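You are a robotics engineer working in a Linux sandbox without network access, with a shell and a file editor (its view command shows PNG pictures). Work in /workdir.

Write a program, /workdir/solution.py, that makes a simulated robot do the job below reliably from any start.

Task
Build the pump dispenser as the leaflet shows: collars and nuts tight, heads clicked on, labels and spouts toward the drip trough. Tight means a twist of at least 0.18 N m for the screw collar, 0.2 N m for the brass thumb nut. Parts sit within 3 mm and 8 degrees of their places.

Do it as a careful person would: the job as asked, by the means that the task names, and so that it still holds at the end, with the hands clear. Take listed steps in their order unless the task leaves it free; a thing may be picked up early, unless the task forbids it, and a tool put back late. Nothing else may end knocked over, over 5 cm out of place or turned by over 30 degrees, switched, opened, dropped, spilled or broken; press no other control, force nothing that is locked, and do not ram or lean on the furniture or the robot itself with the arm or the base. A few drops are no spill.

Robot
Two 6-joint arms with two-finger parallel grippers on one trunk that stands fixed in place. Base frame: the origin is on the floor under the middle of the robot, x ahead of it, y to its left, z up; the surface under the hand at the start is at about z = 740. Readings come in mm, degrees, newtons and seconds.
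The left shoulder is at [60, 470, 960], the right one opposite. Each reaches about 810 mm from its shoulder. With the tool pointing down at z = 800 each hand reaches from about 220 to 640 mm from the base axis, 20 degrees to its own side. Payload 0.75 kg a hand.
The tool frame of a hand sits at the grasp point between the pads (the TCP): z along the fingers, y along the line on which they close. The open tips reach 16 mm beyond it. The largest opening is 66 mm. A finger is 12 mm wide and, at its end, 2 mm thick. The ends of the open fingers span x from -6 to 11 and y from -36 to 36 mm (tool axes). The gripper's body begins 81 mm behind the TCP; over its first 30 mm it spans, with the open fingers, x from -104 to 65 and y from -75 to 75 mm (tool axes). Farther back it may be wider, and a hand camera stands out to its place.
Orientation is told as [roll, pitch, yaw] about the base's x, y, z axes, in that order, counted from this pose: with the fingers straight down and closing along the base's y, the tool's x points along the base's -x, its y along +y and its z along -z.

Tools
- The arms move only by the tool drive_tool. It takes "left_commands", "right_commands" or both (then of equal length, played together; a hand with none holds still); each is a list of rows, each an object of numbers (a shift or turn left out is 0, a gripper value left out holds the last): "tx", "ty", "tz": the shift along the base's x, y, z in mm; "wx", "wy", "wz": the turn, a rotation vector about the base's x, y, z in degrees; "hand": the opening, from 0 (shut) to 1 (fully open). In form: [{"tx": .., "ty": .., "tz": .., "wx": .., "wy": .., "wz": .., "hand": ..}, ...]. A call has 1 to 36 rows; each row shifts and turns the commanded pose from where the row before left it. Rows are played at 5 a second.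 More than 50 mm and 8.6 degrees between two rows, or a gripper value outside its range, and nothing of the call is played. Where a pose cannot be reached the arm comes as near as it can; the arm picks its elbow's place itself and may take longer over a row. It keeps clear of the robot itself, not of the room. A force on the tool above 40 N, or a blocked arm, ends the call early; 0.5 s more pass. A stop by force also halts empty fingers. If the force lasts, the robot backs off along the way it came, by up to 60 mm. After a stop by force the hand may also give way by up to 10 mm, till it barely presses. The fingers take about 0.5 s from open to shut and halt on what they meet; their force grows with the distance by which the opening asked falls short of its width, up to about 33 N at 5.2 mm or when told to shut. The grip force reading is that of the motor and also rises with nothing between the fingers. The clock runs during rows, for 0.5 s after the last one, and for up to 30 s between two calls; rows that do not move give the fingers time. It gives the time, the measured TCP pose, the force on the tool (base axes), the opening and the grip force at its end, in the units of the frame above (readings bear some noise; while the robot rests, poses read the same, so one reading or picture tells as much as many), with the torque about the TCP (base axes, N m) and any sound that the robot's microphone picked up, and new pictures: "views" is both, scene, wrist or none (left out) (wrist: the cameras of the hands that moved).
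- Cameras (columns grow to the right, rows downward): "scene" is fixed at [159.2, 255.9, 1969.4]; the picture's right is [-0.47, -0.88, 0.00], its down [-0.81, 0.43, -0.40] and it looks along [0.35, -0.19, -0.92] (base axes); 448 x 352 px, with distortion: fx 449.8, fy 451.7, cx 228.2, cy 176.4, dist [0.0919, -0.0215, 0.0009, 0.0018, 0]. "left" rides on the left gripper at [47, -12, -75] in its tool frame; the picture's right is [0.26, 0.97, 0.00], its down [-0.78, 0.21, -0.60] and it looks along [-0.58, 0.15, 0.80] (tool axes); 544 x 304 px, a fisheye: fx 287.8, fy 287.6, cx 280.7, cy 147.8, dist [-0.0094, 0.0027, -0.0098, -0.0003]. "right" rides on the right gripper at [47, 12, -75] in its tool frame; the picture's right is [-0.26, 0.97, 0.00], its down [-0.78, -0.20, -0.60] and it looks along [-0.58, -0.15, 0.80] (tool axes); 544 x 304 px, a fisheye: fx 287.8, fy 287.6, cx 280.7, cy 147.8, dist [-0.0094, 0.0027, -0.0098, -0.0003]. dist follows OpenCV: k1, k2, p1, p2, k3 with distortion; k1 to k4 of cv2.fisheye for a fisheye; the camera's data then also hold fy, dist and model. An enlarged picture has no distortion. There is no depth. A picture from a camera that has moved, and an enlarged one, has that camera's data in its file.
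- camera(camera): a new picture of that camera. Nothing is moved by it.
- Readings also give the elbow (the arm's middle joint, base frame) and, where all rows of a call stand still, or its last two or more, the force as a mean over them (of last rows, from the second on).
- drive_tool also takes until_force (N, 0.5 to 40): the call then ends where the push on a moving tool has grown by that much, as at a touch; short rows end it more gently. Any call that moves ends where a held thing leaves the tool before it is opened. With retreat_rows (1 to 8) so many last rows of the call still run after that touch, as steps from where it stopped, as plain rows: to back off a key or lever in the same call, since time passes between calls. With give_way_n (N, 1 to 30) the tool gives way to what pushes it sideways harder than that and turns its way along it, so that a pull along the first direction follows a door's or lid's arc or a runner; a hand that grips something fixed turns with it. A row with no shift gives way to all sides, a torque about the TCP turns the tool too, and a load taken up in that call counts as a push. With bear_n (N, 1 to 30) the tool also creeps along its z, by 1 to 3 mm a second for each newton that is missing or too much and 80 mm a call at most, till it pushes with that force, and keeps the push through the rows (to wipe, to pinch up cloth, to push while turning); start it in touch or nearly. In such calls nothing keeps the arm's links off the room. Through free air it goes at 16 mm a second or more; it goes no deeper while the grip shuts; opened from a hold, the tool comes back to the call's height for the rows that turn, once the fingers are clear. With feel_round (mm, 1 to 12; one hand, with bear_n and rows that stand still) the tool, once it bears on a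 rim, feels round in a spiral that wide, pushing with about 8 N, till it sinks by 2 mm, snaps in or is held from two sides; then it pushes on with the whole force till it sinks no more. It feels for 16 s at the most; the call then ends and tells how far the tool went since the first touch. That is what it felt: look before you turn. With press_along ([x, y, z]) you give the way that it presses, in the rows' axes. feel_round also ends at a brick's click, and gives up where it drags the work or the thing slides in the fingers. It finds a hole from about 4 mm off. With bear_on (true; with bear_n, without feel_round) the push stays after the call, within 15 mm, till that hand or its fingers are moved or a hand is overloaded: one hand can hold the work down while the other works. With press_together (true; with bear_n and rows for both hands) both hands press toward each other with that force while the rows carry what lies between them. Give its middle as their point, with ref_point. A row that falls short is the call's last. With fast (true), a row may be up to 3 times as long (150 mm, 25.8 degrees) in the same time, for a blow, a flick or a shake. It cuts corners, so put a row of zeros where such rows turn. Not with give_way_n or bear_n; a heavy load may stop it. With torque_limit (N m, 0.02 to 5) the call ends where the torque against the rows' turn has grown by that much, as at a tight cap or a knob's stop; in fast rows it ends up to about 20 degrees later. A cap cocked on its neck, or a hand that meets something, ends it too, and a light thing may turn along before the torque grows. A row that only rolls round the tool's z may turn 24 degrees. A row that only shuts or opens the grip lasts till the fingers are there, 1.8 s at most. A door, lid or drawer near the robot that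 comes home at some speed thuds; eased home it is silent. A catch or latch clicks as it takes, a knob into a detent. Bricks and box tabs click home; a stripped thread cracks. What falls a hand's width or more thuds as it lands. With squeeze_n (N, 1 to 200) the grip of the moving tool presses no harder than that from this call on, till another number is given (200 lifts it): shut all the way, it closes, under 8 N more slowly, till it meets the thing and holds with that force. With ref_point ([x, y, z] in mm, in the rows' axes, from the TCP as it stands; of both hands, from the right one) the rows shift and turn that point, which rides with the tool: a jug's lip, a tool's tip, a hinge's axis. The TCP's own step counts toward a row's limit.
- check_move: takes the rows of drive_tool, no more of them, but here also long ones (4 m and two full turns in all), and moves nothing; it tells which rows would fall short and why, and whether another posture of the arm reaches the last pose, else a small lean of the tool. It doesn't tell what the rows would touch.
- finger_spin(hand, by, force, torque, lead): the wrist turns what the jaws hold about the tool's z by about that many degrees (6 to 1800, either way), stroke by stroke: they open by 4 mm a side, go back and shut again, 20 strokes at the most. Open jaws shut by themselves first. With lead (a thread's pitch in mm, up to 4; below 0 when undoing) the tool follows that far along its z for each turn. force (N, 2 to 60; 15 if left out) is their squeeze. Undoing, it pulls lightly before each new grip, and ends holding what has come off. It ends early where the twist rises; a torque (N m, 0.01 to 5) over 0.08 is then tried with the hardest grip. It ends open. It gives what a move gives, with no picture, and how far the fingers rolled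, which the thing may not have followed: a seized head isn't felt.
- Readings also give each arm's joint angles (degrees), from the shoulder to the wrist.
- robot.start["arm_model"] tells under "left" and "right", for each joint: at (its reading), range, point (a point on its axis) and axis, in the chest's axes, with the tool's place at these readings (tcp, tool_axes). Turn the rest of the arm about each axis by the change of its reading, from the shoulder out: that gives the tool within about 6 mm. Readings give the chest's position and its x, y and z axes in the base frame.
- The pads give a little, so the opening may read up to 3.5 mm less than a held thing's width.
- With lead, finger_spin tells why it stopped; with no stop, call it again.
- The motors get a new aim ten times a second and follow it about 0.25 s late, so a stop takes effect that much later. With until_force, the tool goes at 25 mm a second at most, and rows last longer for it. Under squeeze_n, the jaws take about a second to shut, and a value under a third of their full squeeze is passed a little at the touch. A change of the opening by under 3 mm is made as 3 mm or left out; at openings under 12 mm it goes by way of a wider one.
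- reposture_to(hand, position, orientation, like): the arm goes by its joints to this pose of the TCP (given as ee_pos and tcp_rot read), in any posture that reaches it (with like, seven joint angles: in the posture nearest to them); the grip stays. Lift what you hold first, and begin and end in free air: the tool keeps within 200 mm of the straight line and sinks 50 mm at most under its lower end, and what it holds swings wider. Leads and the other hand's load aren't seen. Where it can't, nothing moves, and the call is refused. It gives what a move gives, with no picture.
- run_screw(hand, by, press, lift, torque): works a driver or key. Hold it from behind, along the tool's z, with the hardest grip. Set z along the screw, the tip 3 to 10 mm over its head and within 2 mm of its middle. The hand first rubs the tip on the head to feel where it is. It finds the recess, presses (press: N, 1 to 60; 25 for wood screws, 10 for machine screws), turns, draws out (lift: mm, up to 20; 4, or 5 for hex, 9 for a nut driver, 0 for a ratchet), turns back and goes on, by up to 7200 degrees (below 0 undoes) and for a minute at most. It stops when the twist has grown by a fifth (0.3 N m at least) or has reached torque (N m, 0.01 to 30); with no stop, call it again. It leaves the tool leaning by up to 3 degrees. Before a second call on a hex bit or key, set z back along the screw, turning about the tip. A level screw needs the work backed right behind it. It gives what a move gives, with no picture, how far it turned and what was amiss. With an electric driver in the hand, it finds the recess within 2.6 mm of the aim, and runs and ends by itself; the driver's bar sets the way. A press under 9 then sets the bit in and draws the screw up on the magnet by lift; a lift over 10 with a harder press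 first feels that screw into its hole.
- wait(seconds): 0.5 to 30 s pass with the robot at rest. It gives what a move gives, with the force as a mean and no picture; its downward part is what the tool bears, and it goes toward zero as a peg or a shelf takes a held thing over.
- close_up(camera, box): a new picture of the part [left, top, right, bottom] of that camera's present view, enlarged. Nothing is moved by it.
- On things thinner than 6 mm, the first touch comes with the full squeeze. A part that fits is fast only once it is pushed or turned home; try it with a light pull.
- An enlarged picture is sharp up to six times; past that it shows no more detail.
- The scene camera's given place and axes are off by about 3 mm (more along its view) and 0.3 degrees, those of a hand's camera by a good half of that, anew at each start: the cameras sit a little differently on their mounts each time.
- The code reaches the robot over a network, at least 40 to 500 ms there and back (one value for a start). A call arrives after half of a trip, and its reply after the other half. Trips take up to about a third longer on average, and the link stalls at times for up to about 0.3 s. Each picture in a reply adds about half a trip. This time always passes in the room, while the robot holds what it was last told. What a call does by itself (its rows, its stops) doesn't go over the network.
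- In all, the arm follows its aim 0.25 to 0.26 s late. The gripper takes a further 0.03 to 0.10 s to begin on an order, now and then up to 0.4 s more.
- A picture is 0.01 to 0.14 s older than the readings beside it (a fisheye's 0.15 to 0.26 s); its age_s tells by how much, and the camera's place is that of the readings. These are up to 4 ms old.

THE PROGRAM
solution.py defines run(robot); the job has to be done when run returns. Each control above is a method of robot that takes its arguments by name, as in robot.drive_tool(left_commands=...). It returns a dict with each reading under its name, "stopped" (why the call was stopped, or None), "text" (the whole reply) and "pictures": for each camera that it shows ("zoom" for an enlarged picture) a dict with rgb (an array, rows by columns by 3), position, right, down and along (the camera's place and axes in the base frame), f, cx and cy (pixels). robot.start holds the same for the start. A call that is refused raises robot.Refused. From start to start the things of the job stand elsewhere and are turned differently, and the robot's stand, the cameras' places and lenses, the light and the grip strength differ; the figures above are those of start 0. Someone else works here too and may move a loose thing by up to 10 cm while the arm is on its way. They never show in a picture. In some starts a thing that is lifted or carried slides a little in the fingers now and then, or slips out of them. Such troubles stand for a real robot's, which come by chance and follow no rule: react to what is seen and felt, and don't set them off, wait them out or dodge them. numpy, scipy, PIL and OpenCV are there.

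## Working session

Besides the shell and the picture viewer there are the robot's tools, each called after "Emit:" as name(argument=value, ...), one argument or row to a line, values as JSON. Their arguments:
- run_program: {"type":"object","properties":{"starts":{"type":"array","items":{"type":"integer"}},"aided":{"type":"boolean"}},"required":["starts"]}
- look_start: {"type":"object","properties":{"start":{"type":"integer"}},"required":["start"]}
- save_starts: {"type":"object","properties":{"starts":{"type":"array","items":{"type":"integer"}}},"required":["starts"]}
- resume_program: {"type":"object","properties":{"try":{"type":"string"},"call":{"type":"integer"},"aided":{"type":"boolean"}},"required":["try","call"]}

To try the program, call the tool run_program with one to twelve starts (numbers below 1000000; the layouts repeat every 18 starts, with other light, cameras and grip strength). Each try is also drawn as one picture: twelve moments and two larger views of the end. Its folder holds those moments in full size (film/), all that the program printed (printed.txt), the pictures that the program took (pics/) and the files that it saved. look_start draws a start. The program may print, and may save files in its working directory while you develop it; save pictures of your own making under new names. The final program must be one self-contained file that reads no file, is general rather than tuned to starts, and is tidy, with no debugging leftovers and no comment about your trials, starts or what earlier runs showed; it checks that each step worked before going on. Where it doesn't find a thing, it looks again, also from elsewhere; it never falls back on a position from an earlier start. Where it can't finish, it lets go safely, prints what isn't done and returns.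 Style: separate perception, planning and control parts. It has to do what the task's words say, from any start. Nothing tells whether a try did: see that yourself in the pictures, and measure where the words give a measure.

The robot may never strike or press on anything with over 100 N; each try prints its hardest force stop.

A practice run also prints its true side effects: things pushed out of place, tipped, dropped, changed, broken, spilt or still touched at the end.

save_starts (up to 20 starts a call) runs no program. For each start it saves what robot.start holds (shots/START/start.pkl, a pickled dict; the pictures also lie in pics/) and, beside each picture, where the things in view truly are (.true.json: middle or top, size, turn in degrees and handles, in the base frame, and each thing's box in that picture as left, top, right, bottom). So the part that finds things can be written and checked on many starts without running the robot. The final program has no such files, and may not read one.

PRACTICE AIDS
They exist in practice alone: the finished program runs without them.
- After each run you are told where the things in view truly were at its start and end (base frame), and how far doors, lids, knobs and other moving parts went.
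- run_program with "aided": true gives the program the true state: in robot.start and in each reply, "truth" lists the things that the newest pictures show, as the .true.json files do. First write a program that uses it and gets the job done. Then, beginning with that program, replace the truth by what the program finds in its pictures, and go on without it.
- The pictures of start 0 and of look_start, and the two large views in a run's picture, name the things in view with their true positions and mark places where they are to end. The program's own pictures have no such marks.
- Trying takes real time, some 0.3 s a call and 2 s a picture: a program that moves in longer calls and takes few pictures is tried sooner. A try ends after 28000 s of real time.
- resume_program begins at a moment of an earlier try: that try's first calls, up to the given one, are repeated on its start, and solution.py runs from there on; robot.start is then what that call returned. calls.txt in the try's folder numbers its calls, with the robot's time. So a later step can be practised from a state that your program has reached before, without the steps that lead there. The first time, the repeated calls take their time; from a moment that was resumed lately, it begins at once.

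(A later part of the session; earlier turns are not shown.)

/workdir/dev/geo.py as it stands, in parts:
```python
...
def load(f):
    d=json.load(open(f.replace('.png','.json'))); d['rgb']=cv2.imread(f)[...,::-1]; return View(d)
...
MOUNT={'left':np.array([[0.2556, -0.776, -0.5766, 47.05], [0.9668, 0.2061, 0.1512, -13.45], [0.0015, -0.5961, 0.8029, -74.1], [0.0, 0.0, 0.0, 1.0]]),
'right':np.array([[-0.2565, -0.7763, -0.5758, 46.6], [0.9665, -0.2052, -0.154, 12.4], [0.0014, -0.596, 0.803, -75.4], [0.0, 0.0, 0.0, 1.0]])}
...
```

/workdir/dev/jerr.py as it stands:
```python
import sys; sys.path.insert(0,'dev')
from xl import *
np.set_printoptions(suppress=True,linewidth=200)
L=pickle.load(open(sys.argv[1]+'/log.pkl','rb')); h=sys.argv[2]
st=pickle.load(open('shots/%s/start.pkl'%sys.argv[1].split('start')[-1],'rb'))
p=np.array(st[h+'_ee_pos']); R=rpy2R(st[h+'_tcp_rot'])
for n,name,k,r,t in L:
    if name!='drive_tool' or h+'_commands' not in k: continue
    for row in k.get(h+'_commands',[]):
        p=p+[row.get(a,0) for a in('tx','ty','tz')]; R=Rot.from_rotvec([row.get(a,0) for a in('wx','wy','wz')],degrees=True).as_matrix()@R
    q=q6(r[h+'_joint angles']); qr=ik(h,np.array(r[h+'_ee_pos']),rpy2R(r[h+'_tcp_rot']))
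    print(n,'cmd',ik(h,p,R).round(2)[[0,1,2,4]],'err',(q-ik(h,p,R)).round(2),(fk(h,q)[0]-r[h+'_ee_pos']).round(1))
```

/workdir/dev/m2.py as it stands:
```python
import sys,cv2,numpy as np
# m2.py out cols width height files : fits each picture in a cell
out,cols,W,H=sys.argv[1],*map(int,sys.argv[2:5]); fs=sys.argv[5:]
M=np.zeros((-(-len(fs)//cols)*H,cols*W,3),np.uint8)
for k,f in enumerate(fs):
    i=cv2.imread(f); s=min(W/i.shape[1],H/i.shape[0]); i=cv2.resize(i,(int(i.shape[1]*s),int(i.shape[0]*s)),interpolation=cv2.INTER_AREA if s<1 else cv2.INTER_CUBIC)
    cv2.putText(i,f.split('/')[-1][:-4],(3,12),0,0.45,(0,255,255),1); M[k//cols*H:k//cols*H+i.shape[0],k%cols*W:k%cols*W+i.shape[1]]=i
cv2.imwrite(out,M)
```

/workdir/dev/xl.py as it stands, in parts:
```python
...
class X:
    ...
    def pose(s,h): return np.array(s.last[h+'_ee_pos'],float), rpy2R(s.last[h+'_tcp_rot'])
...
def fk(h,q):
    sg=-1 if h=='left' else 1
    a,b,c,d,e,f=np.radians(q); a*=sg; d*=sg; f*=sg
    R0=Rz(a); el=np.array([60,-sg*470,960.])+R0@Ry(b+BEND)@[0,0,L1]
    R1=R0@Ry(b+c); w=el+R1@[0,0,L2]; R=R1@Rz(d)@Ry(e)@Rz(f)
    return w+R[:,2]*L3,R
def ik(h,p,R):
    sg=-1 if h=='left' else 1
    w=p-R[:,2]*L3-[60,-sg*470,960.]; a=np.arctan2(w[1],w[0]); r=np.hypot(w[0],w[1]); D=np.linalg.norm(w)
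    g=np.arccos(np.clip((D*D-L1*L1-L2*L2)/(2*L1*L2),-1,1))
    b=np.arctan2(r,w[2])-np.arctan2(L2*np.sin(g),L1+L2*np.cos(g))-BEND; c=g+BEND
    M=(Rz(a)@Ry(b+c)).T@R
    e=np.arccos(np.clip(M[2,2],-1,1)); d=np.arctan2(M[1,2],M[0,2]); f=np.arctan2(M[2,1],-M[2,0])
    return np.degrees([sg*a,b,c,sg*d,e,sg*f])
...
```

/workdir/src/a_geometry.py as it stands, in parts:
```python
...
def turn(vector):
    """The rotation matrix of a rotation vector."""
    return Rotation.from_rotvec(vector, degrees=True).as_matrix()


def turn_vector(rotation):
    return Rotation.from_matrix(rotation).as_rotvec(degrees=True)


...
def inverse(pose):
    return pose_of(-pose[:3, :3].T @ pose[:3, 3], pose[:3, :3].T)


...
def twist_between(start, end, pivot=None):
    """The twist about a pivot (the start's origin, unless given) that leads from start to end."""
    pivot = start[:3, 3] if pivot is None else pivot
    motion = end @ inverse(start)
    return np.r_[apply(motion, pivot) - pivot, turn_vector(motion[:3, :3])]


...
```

View /workdir/view/a.png

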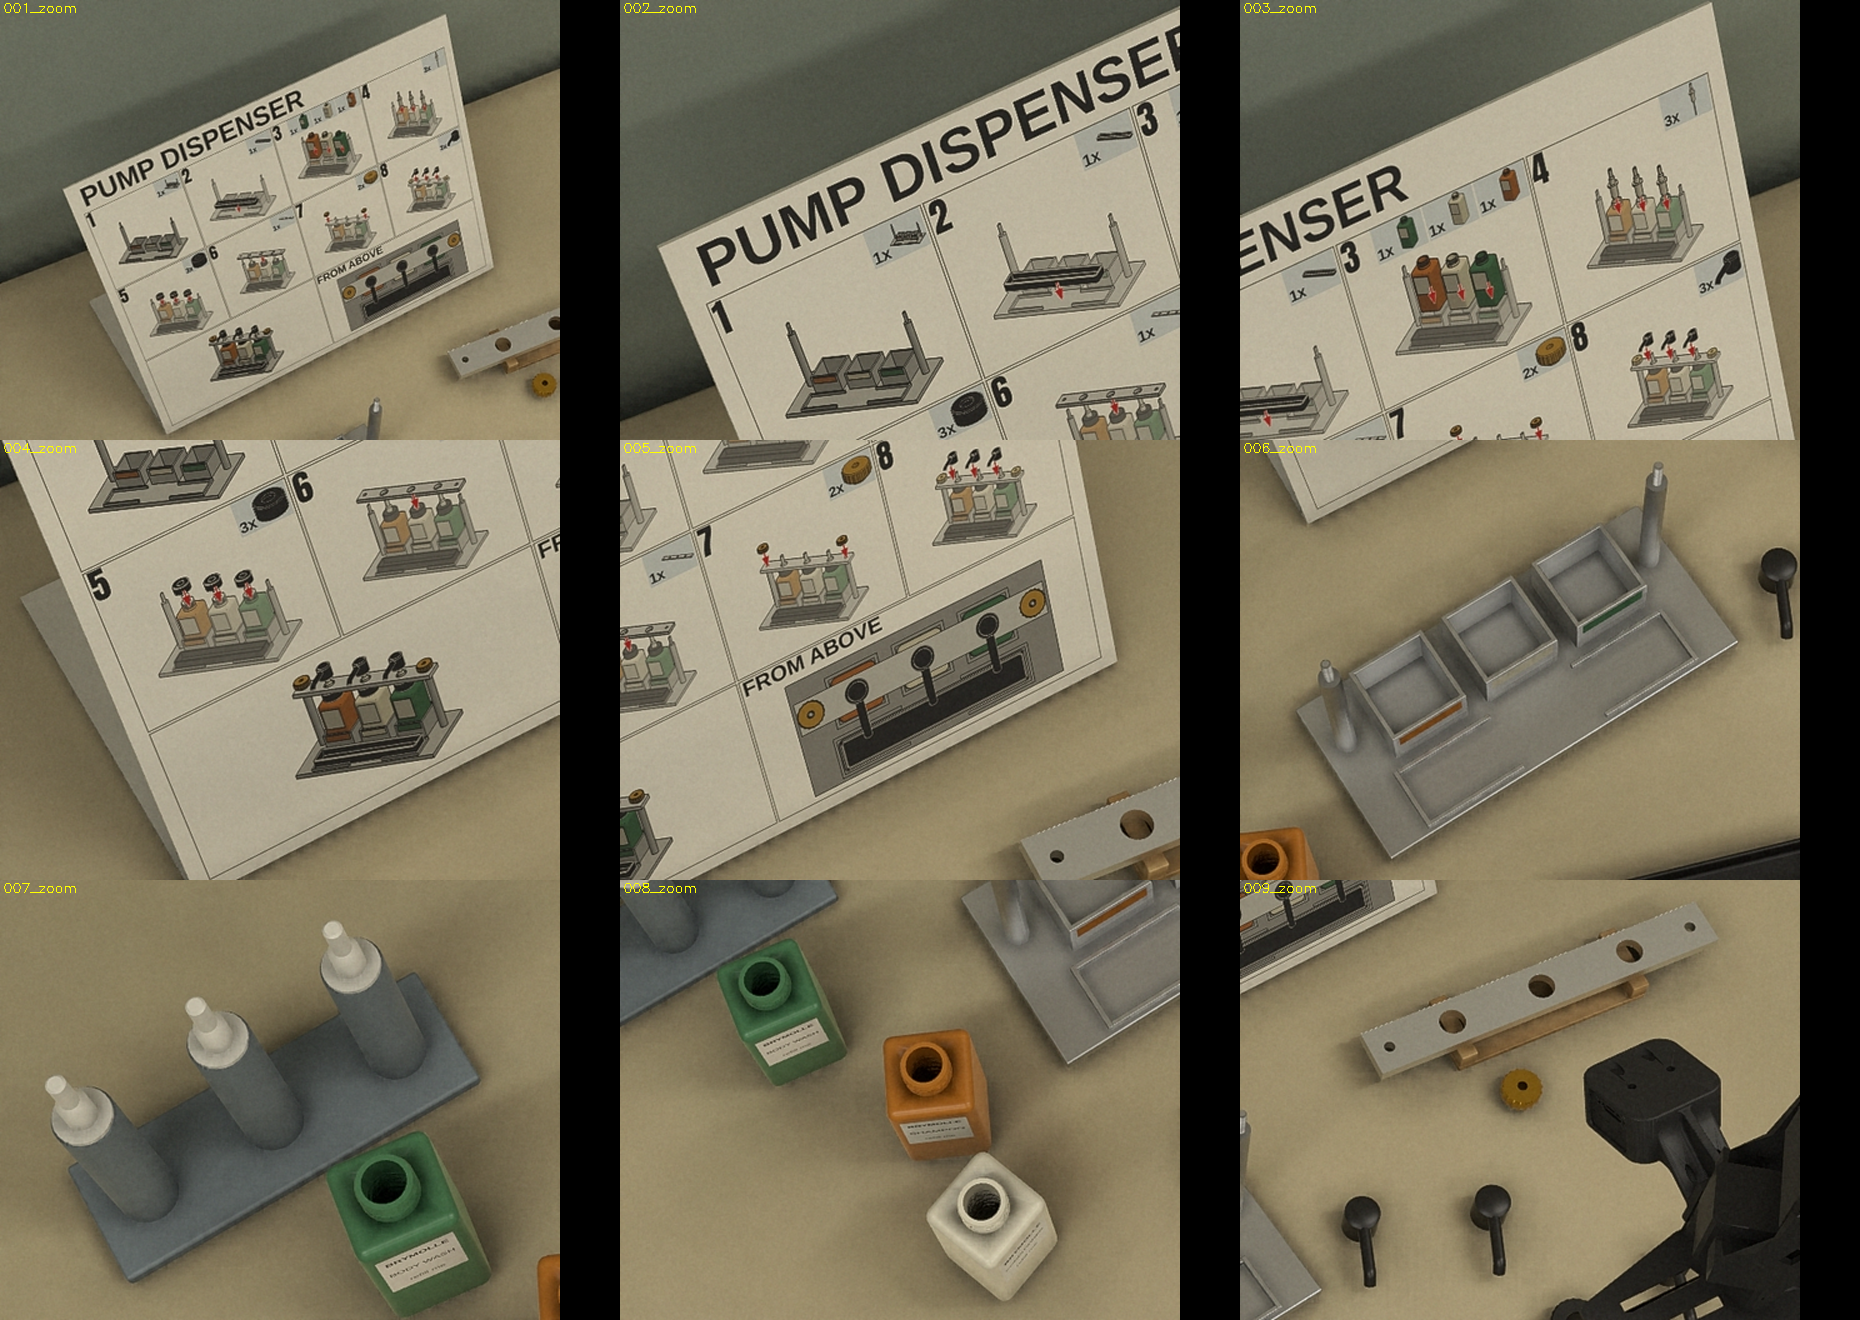

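View /workdir/view/b.png

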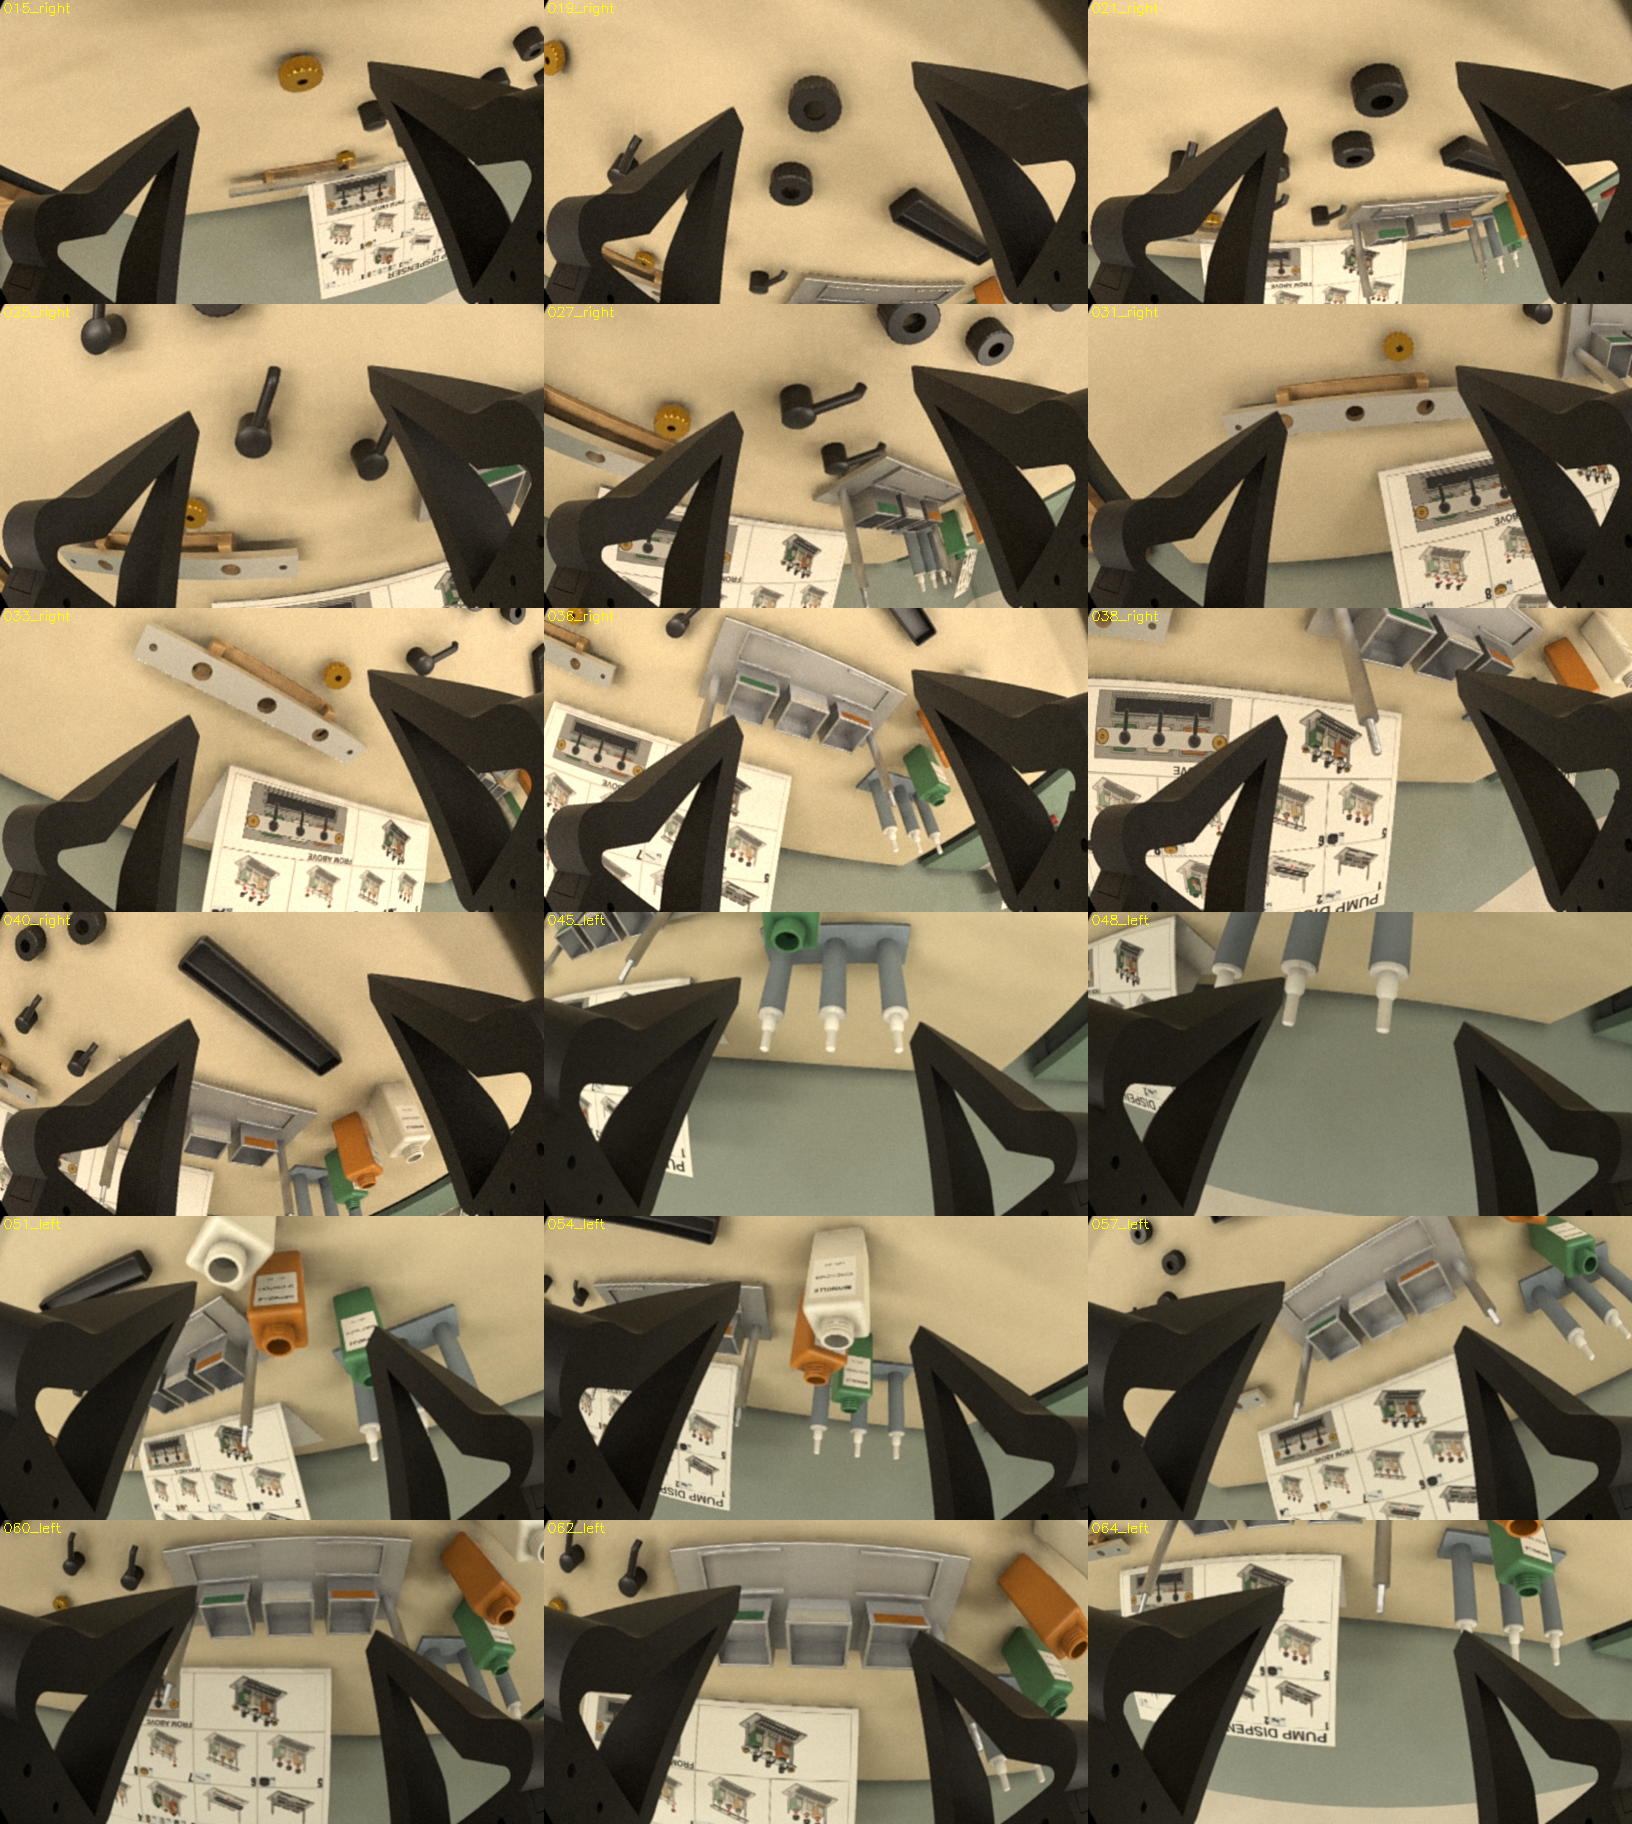

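```bash
cd /workdir && python dev/jerr.py runs/006_start2 left | head -130; python - <<'E'
import pickle
L=pickle.load(open('runs/006_start2/log.pkl','rb'))
print(L[30][3]['text']); print(L[30][3].keys())
E
```

```text
1 cmd [-75. -10. 105.  85.] err [ 0.1  0.  -0.3  0.6  0.4 -0.2] [ 0.3 -0.1 -0.3]
18 cmd [40.97 30.49 57.28 92.23] err [-0.07 -0.39  1.02  0.3  -0.53 -0.27] [0.2 0.5 0.3]
19 cmd [40.97 30.99 66.   83.01] err [-0.07 -0.59  0.3   0.3  -0.31 -0.27] [ 0.3 -0.1  0.2]
20 cmd [42.97 32.99 64.   85.01] err [-0.07 -0.49  1.1   0.   -0.41 -0.67] [-0.2 -0.3 -0.2]
21 cmd [42.97 32.99 64.   85.01] err [-0.07 -0.39  0.9   0.   -0.31 -0.57] [-0.1 -0.1  0.2]
22 cmd [43.17 33.19 63.8  85.21] err [-0.27 -0.59  1.1   0.1  -0.51 -0.37] [-0.1 -0.2 -0.1]
23 cmd [43.37 33.39 63.6  85.41] err [-0.37 -0.69  1.3  -0.1  -0.71 -0.37] [ 0.2  0.3 -0.1]
24 cmd [43.57 33.59 63.4  85.61] err [-0.47 -0.69  1.4   0.2  -0.61 -0.47] [ 0.1  0.3 -0.1]
25 cmd [43.27 33.29 63.7  85.31] err [-0.17 -0.39  1.1   0.4  -0.31 -0.37] [-0.   0.2 -0.1]
26 cmd [42.97 32.99 64.   85.01] err [ 0.13 -0.09  0.8   0.3  -0.41 -0.07] [-0.   0.3  0.1]
27 cmd [42.67 32.69 64.3  84.71] err [ 0.13  0.31  0.5   0.6  -0.21 -0.17] [-0.4 -0.3 -0.7]
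28 cmd [42.37 32.39 64.6  84.41] err [ 0.13  0.61  0.5   0.5  -0.41 -0.17] [-0.1 -0.2 -0.9]
29 cmd [42.07 32.09 64.9  84.11] err [ 0.13  0.91  0.4   0.6  -0.31 -0.17] [-0.5 -0.4 -0.8]
30 cmd [41.77 31.79 65.2  83.81] err [ 0.23  1.11  0.3   0.4  -0.41  0.03] [-0.1 -0.6 -0.4]
31 cmd [41.47 31.49 65.5  83.51] err [ 0.23  1.01  0.4   0.3  -0.31  0.03] [-0.5 -0.4 -0.1]
32 cmd [41.17 31.19 65.8  83.21] err [ 0.13  0.91  0.7   0.5  -0.51 -0.17] [-0.2  0.5 -0.4]
33 cmd [40.97 30.99 66.   83.01] err [ 0.03  1.01  0.5   0.6  -0.31 -0.27] [-0.3  0.3 -0.1]
34 cmd [40.97 30.99 66.   83.01] err [ 0.03  1.01  0.5   0.6  -0.31 -0.27] [-0.3  0.3 -0.1]
35 cmd [41.97 31.99 65.   84.01] err [-0.27  0.01  1.4  -0.   -0.61 -0.67] [-0.3  0.  -0.4]
36 cmd [42.47 32.49 64.5  84.51] err [-0.47 -0.49  1.3   0.3  -0.61 -0.77] [ 0.3  0.1 -0.4]
37 cmd [42.97 32.99 64.   85.01] err [-0.47 -0.69  1.4   0.3  -0.61 -0.67] [0.2 0.3 0.1]
38 cmd [41.97 31.99 65.   84.01] err [ 0.23  0.41  0.3   0.4  -0.21  0.03] [ 0.2  0.1 -0.3]
39 cmd [40.97 30.99 66.   83.01] err [ 0.03  1.11  0.4   0.3  -0.41  0.03] [ 0.   0.3 -0.7]
40 cmd [38.97 28.99 68.   81.01] err [-0.07  1.01  0.6   0.6  -0.41 -0.37] [-0.1  0.3 -0.9]
41 cmd [40.97 30.99 66.   83.01] err [-0.17 -0.79  1.7   0.   -1.01 -0.57] [ 0.3  0.3 -0.7]
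42 cmd [40.97 30.99 66.   83.01] err [-0.07 -0.79  1.7   0.1  -1.01 -0.47] [-0.3 -0.4 -0.7]
43 cmd [42.97 32.99 64.   85.01] err [-0.27 -0.59  1.5   0.1  -0.81 -0.47] [ 0.2  0.5 -0.3]
44 cmd [40.97 30.99 66.   83.01] err [-0.07  1.11  0.4   0.6  -0.31 -0.27] [-0.2 -0.2 -0.1]
45 cmd [42.97 32.99 64.   85.01] err [-0.17 -0.39  1.3   0.2  -0.71 -0.57] [ 0.2  0.2 -0.4]
46 cmd [40.97 30.99 66.   83.01] err [-0.17  0.51  0.8   0.3  -0.41 -0.37] [-0.2 -0.1 -0.3]
47 cmd [42.97 32.99 64.   85.01] err [-0.27 -0.49  1.2   0.2  -0.61 -0.87] [ 0.2  0.4 -0.6]
48 cmd [40.97 30.99 66.   83.01] err [-0.07  0.51  0.9   0.2  -0.51 -0.37] [-0.3  0.  -0.8]
49 cmd [42.97 32.99 64.   85.01] err [-0.17 -0.99  1.9   0.1  -1.11 -0.67] [-0.1 -0.2  0.1]
50 cmd [40.97 30.99 66.   83.01] err [ 0.13  1.01  0.3   0.4  -0.11 -0.17] [-0.1  0.3  0.2]
52 cmd [38.97 28.99 68.   81.01] err [-0.07  1.11  0.2   0.7  -0.11 -0.17] [-0.5  0.1 -0.6]
53 cmd [40.97 30.99 66.   83.01] err [ 0.03  0.01  0.6   0.2  -0.11 -0.37] [-0.4 -0.4 -0.4]
54 cmd [38.97 28.99 68.   81.01] err [ 0.03  1.21  0.    0.3  -0.01  0.03] [ 0.1  0.4 -0.7]
55 cmd [40.97 30.99 66.   83.01] err [-0.17  0.01  0.8   0.1  -0.61 -0.37] [ 0.  -0.  -0.3]
56 cmd [38.97 28.99 68.   81.01] err [-0.07  1.11  0.    0.7   0.09 -0.07] [-0.2 -0.  -0.1]
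57 cmd [40.97 30.99 66.   83.01] err [-0.27 -0.39  0.9   0.   -0.21 -0.27] [-0.2 -0.1 -0.5]
59 cmd [41.11 31.32 66.13 83.37] err [-0.41 -0.42  0.77  0.42 -0.37 -0.45] [-0.   0.3 -0.6]
60 cmd [41.53 31.51 66.33 83.7 ] err [-0.43 -0.41  0.57  0.34 -0.3  -0.21] [ 0.3  0.2 -0.1]
61 cmd [41.17 31.6  66.24 83.18] err [-0.07 -0.4   0.66  0.36 -0.18 -0.44] [ 0.2  0.2 -0.2]
62 cmd [40.78 32.97 67.38 80.86] err [ 0.02 -0.47  0.32  0.5   0.04 -0.36] [-0.1  0.2 -0.2]
63 cmd [41.09 32.64 69.5  81.05] err [-0.29 -0.14  0.2   0.39 -0.15 -0.67] [-0.1  0.  -0.6]
64 cmd [41.32 31.94 67.79 81.68] err [-0.42  0.56  1.11  0.08 -0.18 -0.05] [ 0.   0.6 -0.5]
65 cmd [41.16 30.9  67.18 82.11] err [-0.26  1.    1.12  0.03 -0.41 -0.25] [ 0.2  0.6 -0.2]
66 cmd [41.46 31.05 66.5  82.18] err [-0.36  0.85  0.8   0.12 -0.08 -0.32] [-0.3  0.   0.1]
67 cmd [41.68 31.03 65.85 82.45] err [-0.48  0.97  0.85  0.17 -0.05 -0.36] [-0.2  0.3 -0.7]
68 cmd [40.14 31.26 65.33 83.53] err [ 0.16  0.74  1.27  0.16 -1.03 -0.14] [ 0.1 -0.1 -0.4]
69 cmd [41.37 30.94 64.88 83.58] err [-0.47  0.96  0.82  0.38 -0.18 -0.64] [ 0.  -0.2  0.3]
70 cmd [39.47 30.82 64.68 83.64] err [ 0.23  1.18  0.72  0.07 -0.04  0.08] [-0.1  0.4 -0.4]
71 cmd [40.98 31.69 64.31 83.98] err [-0.38  0.21  0.89  0.44 -0.28 -0.85] [ 0.3 -0.   0.2]
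72 cmd [41.29 31.37 64.5  80.99] err [-0.39  0.53  0.8   0.03 -0.29 -0.39] [-0.1  0.3 -0.2]
73 cmd [40.62 31.39 64.69 81.55] err [ 0.18  0.51  0.51  0.35 -0.25 -0.52] [0.3 0.1 0.1]
74 cmd [41.19 30.22 63.27 81.85] err [-0.39  0.98  1.23  0.04 -0.45 -0.  ] [ 0.  -0.3 -0.2]
75 cmd [40.97 31.13 64.11 81.63] err [-0.17  0.07  0.39  0.51 -0.13 -0.7 ] [-0.   0.1 -0.3]
76 cmd [41.24 31.7  64.07 82.29] err [-0.34 -0.5   0.53  0.28 -0.59 -0.33] [-0.4 -0.2 -0.6]
77 cmd [39.66 32.19 63.64 82.09] err [ 0.14 -0.59  0.86  0.47 -0.49 -0.54] [-0.3  0.  -0.2]
78 cmd [40.27 31.69 63.67 81.6 ] err [-0.47 -0.09  0.83  0.48 -0.5  -0.3 ] [-0.1 -0.1  0.2]
79 cmd [39.17 33.23 64.3  82.64] err [ 0.23 -0.73  0.7   0.23 -0.74 -0.14] [-0.2 -0.4 -0.5]
80 cmd [40.22 32.9  63.42 82.04] err [-0.62 -0.3   0.88  0.33  0.06 -0.25] [ 0.   0.4 -0.5]
81 cmd [43.01 31.25 63.73 80.92] err [-0.31  1.25  0.67  0.21 -0.02 -0.51] [ 0.1  0.3 -0.7]
82 cmd [42.4  32.25 64.12 81.83] err [ 0.3   0.15  0.48  0.41 -0.53 -0.35] [0.3 0.3 0.1]
83 cmd [44.34 32.12 63.97 82.09] err [-0.14  0.28  0.73  0.26 -0.39 -0.27] [-0.  -0.4 -0.5]
84 cmd [43.54 29.78 65.58 80.96] err [ 0.16  1.12  0.22  0.51 -0.16 -0.71] [-0.2 -0.1 -0.3]
85 cmd [42.96 30.21 65.33 81.93] err [ 0.24  0.59  0.77  0.07 -0.43 -0.05] [-0.1  0.2 -0.3]
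86 cmd [42.47 28.58 65.73 83.72] err [ 0.13  1.12  0.37  0.4  -0.32 -0.62] [-0.   0.3 -0.3]
87 cmd [42.04 28.65 66.26 83.73] err [ 0.26  0.85  0.34  0.26 -0.13 -0.09] [-0.  -0.2 -0.1]
88 cmd [44.14 28.08 66.63 83.49] err [-0.34  1.02  0.47  0.51 -0.29 -0.11] [-0.3 -0.5 -0.3]
89 cmd [42.42 28.72 66.84 83.15] err [-0.02  0.38  0.46  0.52 -0.25 -0.51] [-0.1  0.2 -0.5]
90 cmd [40.58 28.87 66.34 83.18] err [ 0.22  0.33  0.86  0.21 -0.38 -0.44] [-0.2 -0.5 -0.8]
91 cmd [40.57 29.45 65.97 82.62] err [ 0.13 -0.25  1.13  0.09 -0.12 -0.62] [-0.1  0.5 -0.6]
92 cmd [39.79 30.35 66.46 80.31] err [ 0.21 -0.55  0.54  0.17 -0.31 -0.62] [-0.   0.  -0.3]
93 cmd [38.45 31.46 65.48 81.24] err [ 0.05 -0.46  1.12  0.37 -0.34 -0.39] [ 0.5  0.2 -0.5]
94 cmd [37.28 33.5  64.91 82.51] err [ 0.12 -0.5   1.19  0.47 -0.41 -0.22] [-0.3  0.4 -0.3]
95 cmd [38.25 32.72 65.34 82.93] err [-0.45  0.28  0.76  0.26 -0.53 -0.2 ] [-0.1 -0.4 -0.3]
96 cmd [39.13 32.56 65.35 83.45] err [-0.43  0.44  0.85  0.45 -0.45 -0.06] [ 0.2  0.2 -0.5]
97 cmd [39.71 31.   65.57 84.04] err [-0.41  1.    0.63  0.23 -0.54 -0.17] [-0.1 -0.3 -0.3]
98 cmd [40.49 28.05 69.42 82.85] err [-0.49  0.75  0.68  0.52 -0.55 -0.61] [-0.3  0.2 -0.4]
99 cmd [39.21 29.43 69.08 82.68] err [ 0.19 -0.63  1.02  0.24 -0.68 -0.5 ] [ 0.   0.4 -0.2]
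100 cmd [39.92 29.98 67.88 82.69] err [-0.42 -0.58  1.32  0.25 -0.59 -0.11] [ 0.3  0.1 -0.5]
101 cmd [40.41 31.22 67.48 81.84] err [-0.21 -0.62  1.32 -0.22 -0.24 -0.39] [ 0.1  0.5 -0.6]
102 cmd [40.2  30.44 66.84 81.35] err [ 0.1   0.26  0.96  0.36 -0.15 -0.37] [ 0.1 -0.4 -0.5]
103 cmd [41.01 30.61 66.72 81.73] err [-0.21 -0.01  1.18 -0.2  -0.43 -0.27] [-0.1  0.3 -0.1]
104 cmd [40.35 30.43 66.41 82.09] err [ 0.15  0.27  1.09  0.57 -0.39  0.07] [ 0.1  0.7 -0.9]
105 cmd [40.51 30.34 65.92 82.27] err [-0.01  0.36  0.98  0.28 -0.27 -0.11] [-0.1 -0.1 -0.3]
106 cmd [40.5  30.12 66.7  82.51] err [ 0.    0.48  0.5   0.12 -0.61 -0.55] [-0.   0.3  0.4]
107 cmd [40.89 30.37 66.68 81.75] err [-0.39  0.23  0.52  0.1  -0.15 -0.42] [ 0.2 -0.1  0.3]
108 cmd [41.63 28.98 65.88 82.86] err [-0.43  0.82  1.42  0.27 -0.76 -0.52] [ 0.1  0.3 -0.1]
109 cmd [39.3  31.94 79.54 40.86] err [-0.   -0.44  0.56  0.93 -0.36 -1.24] [-0.  -0.4 -0.1]
110 cmd [38.66 42.22 78.65 31.68] err [ 0.04 -0.52  1.55  0.93 -0.48 -1.23] [0.2 0.2 0. ]
111 cmd [38.66 46.08 78.9  27.79] err [ 0.04 -0.58  1.2   0.67 -0.69 -0.91] [ 0.4 -0.1  0. ]
112 cmd [ 37.11  32.3  107.33  14.23] err [-0.01 -0.9  -1.13  0.27 -1.73 -0.85] [-0.   0.1 -0.6]
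113 cmd [37.75 36.76 98.07 18.51] err [-0.25 -1.16  1.33  0.39 -0.91 -0.52] [ 0.5 -0.  -0.3]
114 cmd [37.75 21.76 92.51 37.8 ] err [-0.15  1.04  1.19  0.6  -0.7  -0.76] [-0.1 -0.1 -0.3]
time: 25.8
left_ee_pos: [433.9, 134.0, 937.4]
left_tcp_rot: [-0.1, 1.7, -20.1]
left_ft_force: [7.8, -8.6, -0.1]
left_torque: [0.0, 0.08, 0.1]
left_width: 66.0
left_gripper_force: 0.1
left_joint angles: [41.7, 32.5, 0.0, 65.9, 0.8, 83.2, 21.5]
left_elbow: [217.9, 329.0, 1181.2]
right_ee_pos: [140.4, -766.2, 1042.5]
right_tcp_rot: [1.1, 0.7, -75.1]
right_ft_force: [2.7, -5.3, 0.9]
right_torque: [0.04, 0.06, -0.05]
right_width: 66.0
right_gripper_force: 0.1
right_joint angles: [-75.5, -9.3, 0.0, 103.8, 1.1, 86.3, -0.5]
right_elbow: [62.9, -479.9, 1266.1]
left joints allow a turn about the tool's z of: [190.0, -150.0]
chest position: [0.2, -0.0, 960.1]
chest axes: [[1.0, 0.0, 0.0], [0.0, 1.0, 0.0], [0.0, 0.0, 1.0]]
dict_keys(['stopped', 'text', 'time', 'left_ee_pos', 'left_tcp_rot', 'left_ft_force', 'left_torque', 'left_width', 'left_gripper_force', 'left_joint angles', 'left_elbow', 'right_ee_pos', 'right_tcp_rot', 'right_ft_force', 'right_torque', 'right_width', 'right_gripper_force', 'right_joint angles', 'right_elbow', "left joints allow a turn about the tool's z of", 'chest position', 'chest axes', 'truth', 'pictures'])
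```

```bash
cd /workdir && python dev/m2.py view/a.png 5 400 314 $(for i in $(seq 0 17); do echo shots/$i/pics/000_scene.png; done) && python dev/m2.py view/b.png 3 544 304 keep/r007/00[1-7]_left.png
```

```text
(no output)
```

View /workdir/view/a.png

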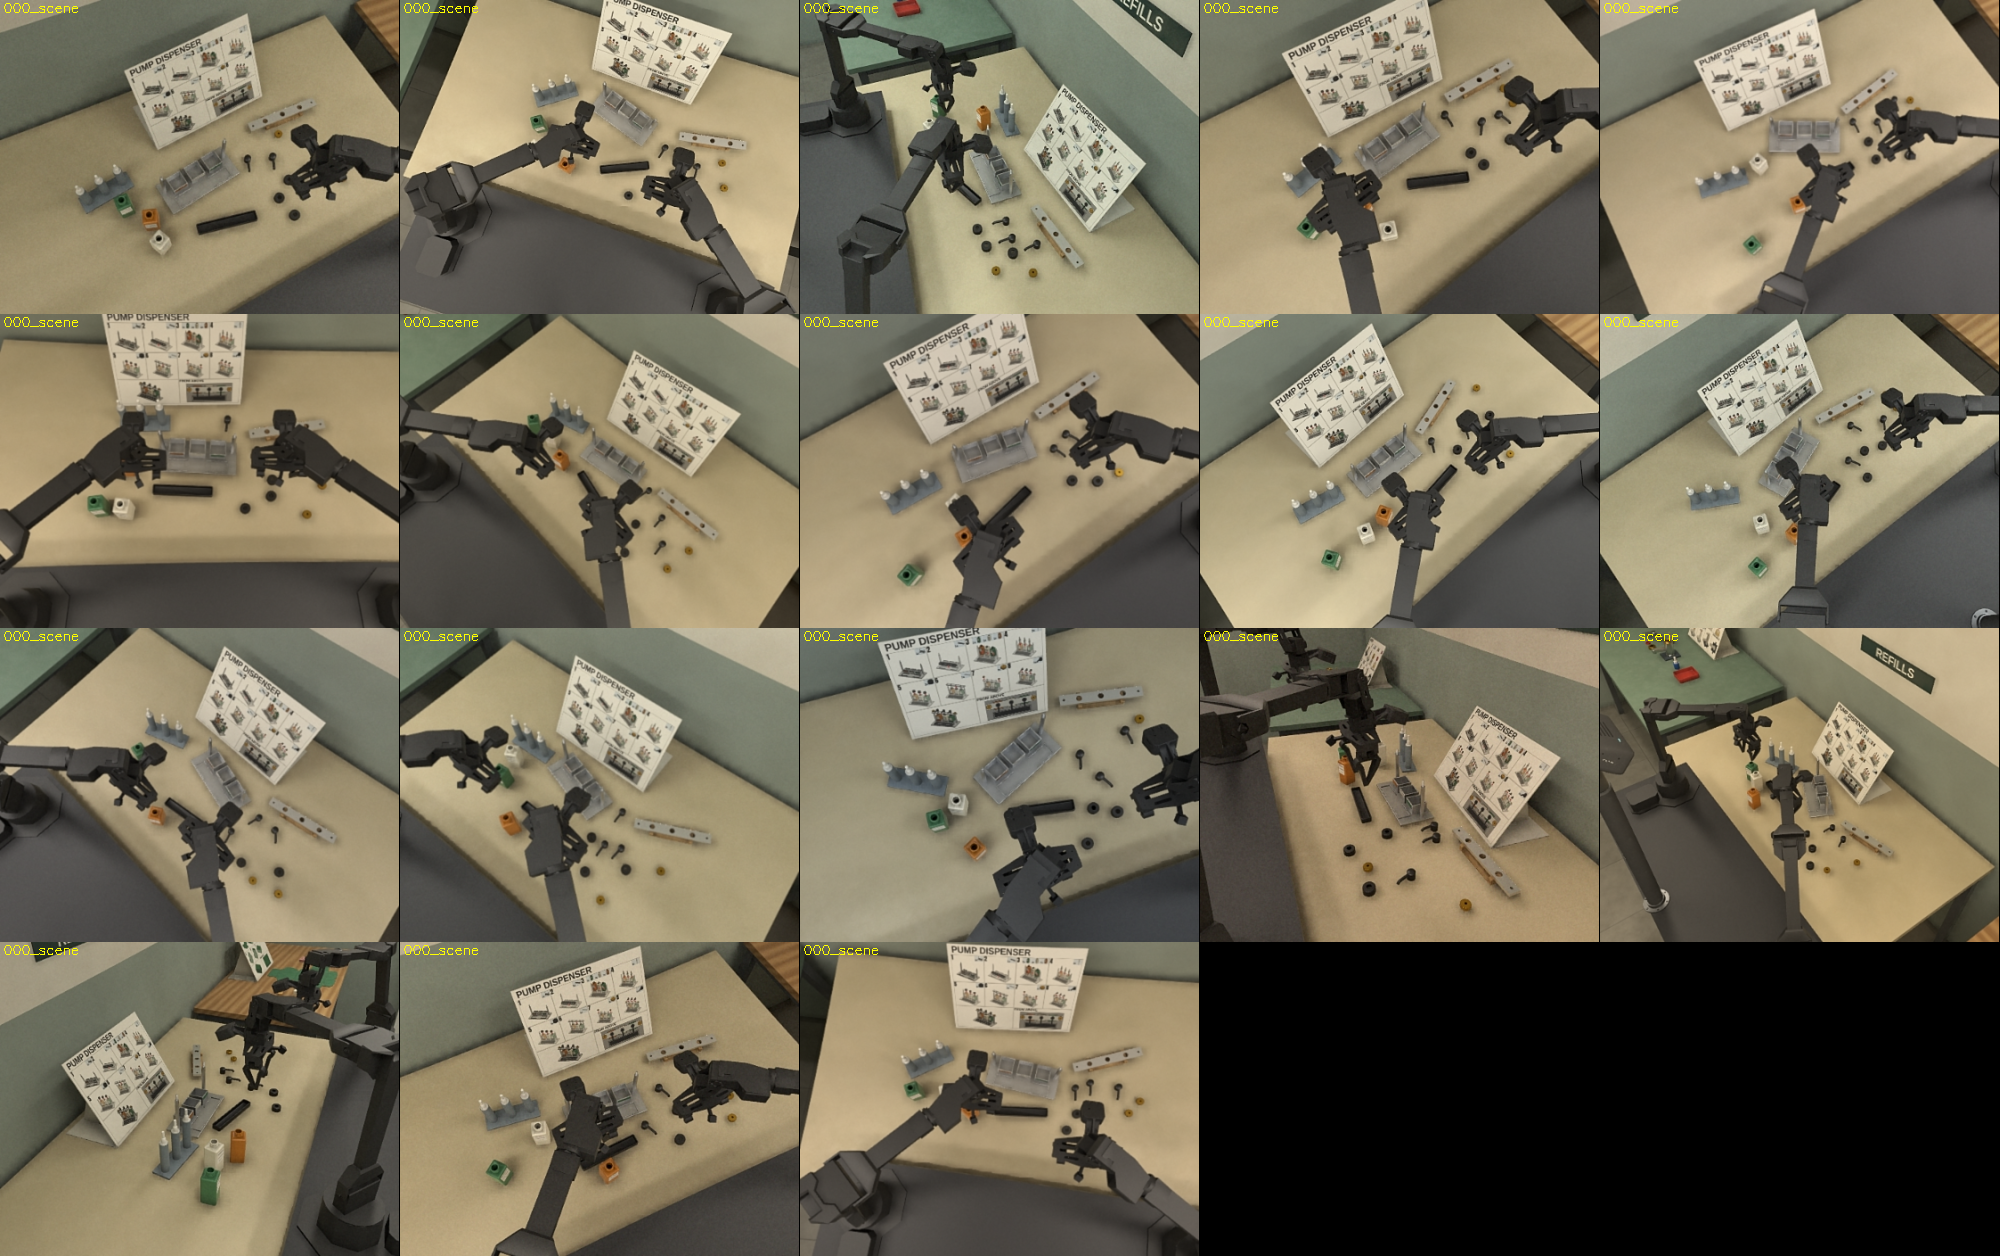

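View /workdir/view/b.png

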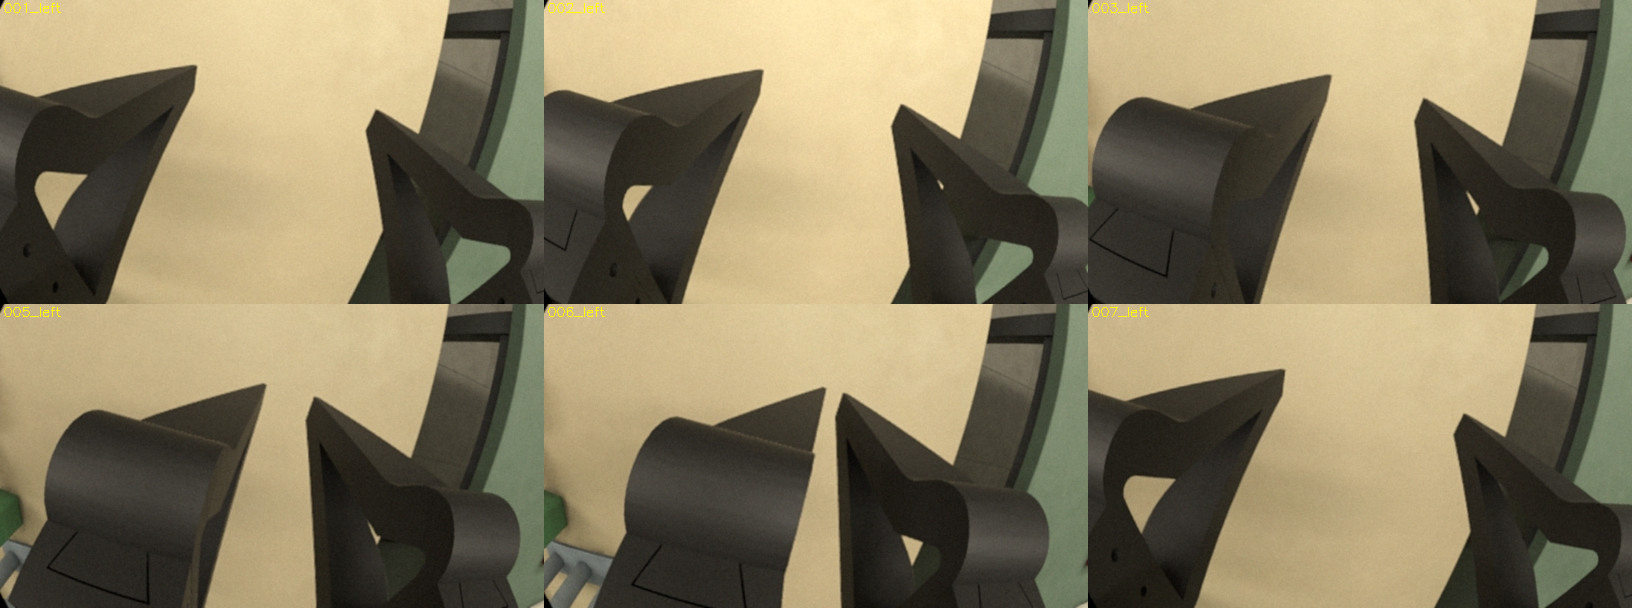

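```bash
cd /workdir && cat > dev/errfit.py <<'E'
exec(open('/workdir/dev/geo.py').read())
from xl import fk,ik
cams=pickle.load(open('dev/cams.pkl','rb'))
def jac(h,q):
    p,R=fk(h,q); J=[]
    for i in range(6):
        p1,R1=fk(h,q+np.eye(6)[i]*.01); J.append(np.r_[(p1-p),turn_vector(R1@R.T)]/.01)
    return np.array(J).T
for h in('right','left'):
    D=[]
    for f,(C,_) in cams.items():
        if not f.endswith(h+'.png'): continue
        v=load(f); T=v.pose@inverse(MOUNT[h]); q=ik(h,T[:3,3],T[:3,:3]); t=twist_between(v.pose,C,T[:3,3])
        if T[1,3]>600: continue
        print(f[-13:],q.round(0),t); D.append((q,t,T))
    W=np.tile([1,1,1,3,3,3.],len(D)); y=np.concatenate([d[1] for d in D])
    def rz(q): R=turn((0,0,q[0]*(1 if h=='right' else -1))); return np.kron(np.eye(2),R)
    def r6(q): R=fk(h,q*[1,1,1,1,1,0])[1]; return np.kron(np.eye(2),R)
    for name,A in(('joint',np.vstack([jac(h,d[0]) for d in D])),('J1frame',np.vstack([rz(d[0]) for d in D])),('wristframe',np.vstack([r6(d[0]) for d in D])),('tool',np.vstack([np.kron(np.eye(2),d[2][:3,:3]) for d in D]))):
        x=np.linalg.lstsq(A*W[:,None],y*W,rcond=None)[0]; r=(A@x-y).reshape(-1,6); print(name,x,np.sqrt((r**2).mean(0)))
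E
python dev/errfit.py
```

```text
000_right.png [52. 14. 75.  0. 92. 51.] [-0.54  4.13  4.69  3.08  2.65 -1.79]
013_right.png [ 20.   6. 132.   2.  42.  -1.] [ 0.44  1.65  1.61  2.48 -0.07 -4.48]
015_right.png [  22.    1.  166. -178.   22. -180.] [  3.55 -10.29   2.65   1.74  -0.52  -4.85]
019_right.png [ 51.  18. 112.   1.  50.   6.] [-1.29  2.41  2.07  2.69  1.57 -4.12]
021_right.png [ 53.  10. 140. -36.   5.  44.] [ 4.53 -2.42  4.49  2.1   2.91 -5.61]
025_right.png [33. 41. 71.  2. 71. 22.] [ 1.13  1.23  1.23  3.42  1.34 -3.33]
027_right.png [ 21.  26. 105.  27.  38. -64.] [ 5.75 -3.43  5.08  2.79  0.84 -4.17]
031_right.png [19. 30. 76. -0. 67.  8.] [ 4.13  6.56  2.96  2.42  1.52 -3.68]
033_right.png [ 10.  33.  71.   6.  72. -42.] [ 4.1  -0.22  0.67  3.99  0.37 -2.47]
036_right.png [46. 44. 38.  2. 87. -4.] [-2.86 -0.68  4.02  3.9   1.78 -1.4 ]
038_right.png [ 34.  38.  69.  14.  44. -24.] [ 4.28 -4.24  3.02  3.98  0.71 -3.03]
040_right.png [59. 34. 71. -0. 68.  8.] [-0.66  2.25  4.08  2.87  2.95 -2.65]
joint [-1.23 -0.26 -0.05  3.73 -0.32  0.67] [1.66 2.03 1.82 0.54 0.68 0.37]
J1frame [ 1.76 -1.05  3.05  3.26 -0.73 -3.46] [2.69 4.19 1.39 0.79 0.63 1.21]
wristframe [-2.06  1.11 -2.89 -2.78 -0.65  3.77] [3.47 3.51 1.41 0.91 0.74 1.38]
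tool [-1.5  -1.05 -2.89 -2.06 -0.7   3.77] [3.08 4.15 1.32 1.25 1.58 1.63]
/045_left.png [17. 12. 96. -5. 47. 10.] [ 3.66 -7.1   3.    3.49 -1.24 -2.96]
/048_left.png [  8.  19. 107.   5.  10.  -6.] [-2.75 -7.94  7.09  3.45 -1.81 -2.57]
/051_left.png [ 24.   6. 109.   4.  51. -18.] [-0.17 -4.4   1.34  2.12 -2.75 -3.51]
/054_left.png [ 51.   0. 125. -31.  43.  71.] [-1.92 -8.99  2.    1.7  -1.71 -3.94]
/057_left.png [42. 40. 41. -1. 94.  3.] [ 3.28 -1.66  1.87  1.1  -1.82 -2.88]
/060_left.png [ 50.  39.  54. -11.  76.  42.] [ 2.32 -4.37  2.24  1.08 -1.67 -3.12]
/062_left.png [46. 60. 23. -6. 92. 41.] [ 1.2  -4.36 -1.02  1.53 -2.34 -2.77]
/064_left.png [ 47.  20.  97. -47.  43.  72.] [  1.41 -12.48   2.14   3.19  -1.29  -3.04]
joint [ 1.02  0.02 -0.08 -2.21 -0.87 -1.86] [2.53 2.   2.08 0.65 0.46 0.55]
J1frame [ 4.21 -4.37  2.33  2.84 -0.36 -3.1 ] [2.98 3.33 2.11 0.75 0.79 0.41]
wristframe [-5.64 -2.99 -1.65 -1.71 -0.77  3.84] [2.79 3.6  1.59 0.46 0.49 0.64]
tool [-3.01 -5.8  -1.65 -1.16 -1.3   3.84] [2.7  3.29 1.77 0.81 0.46 0.69]
```

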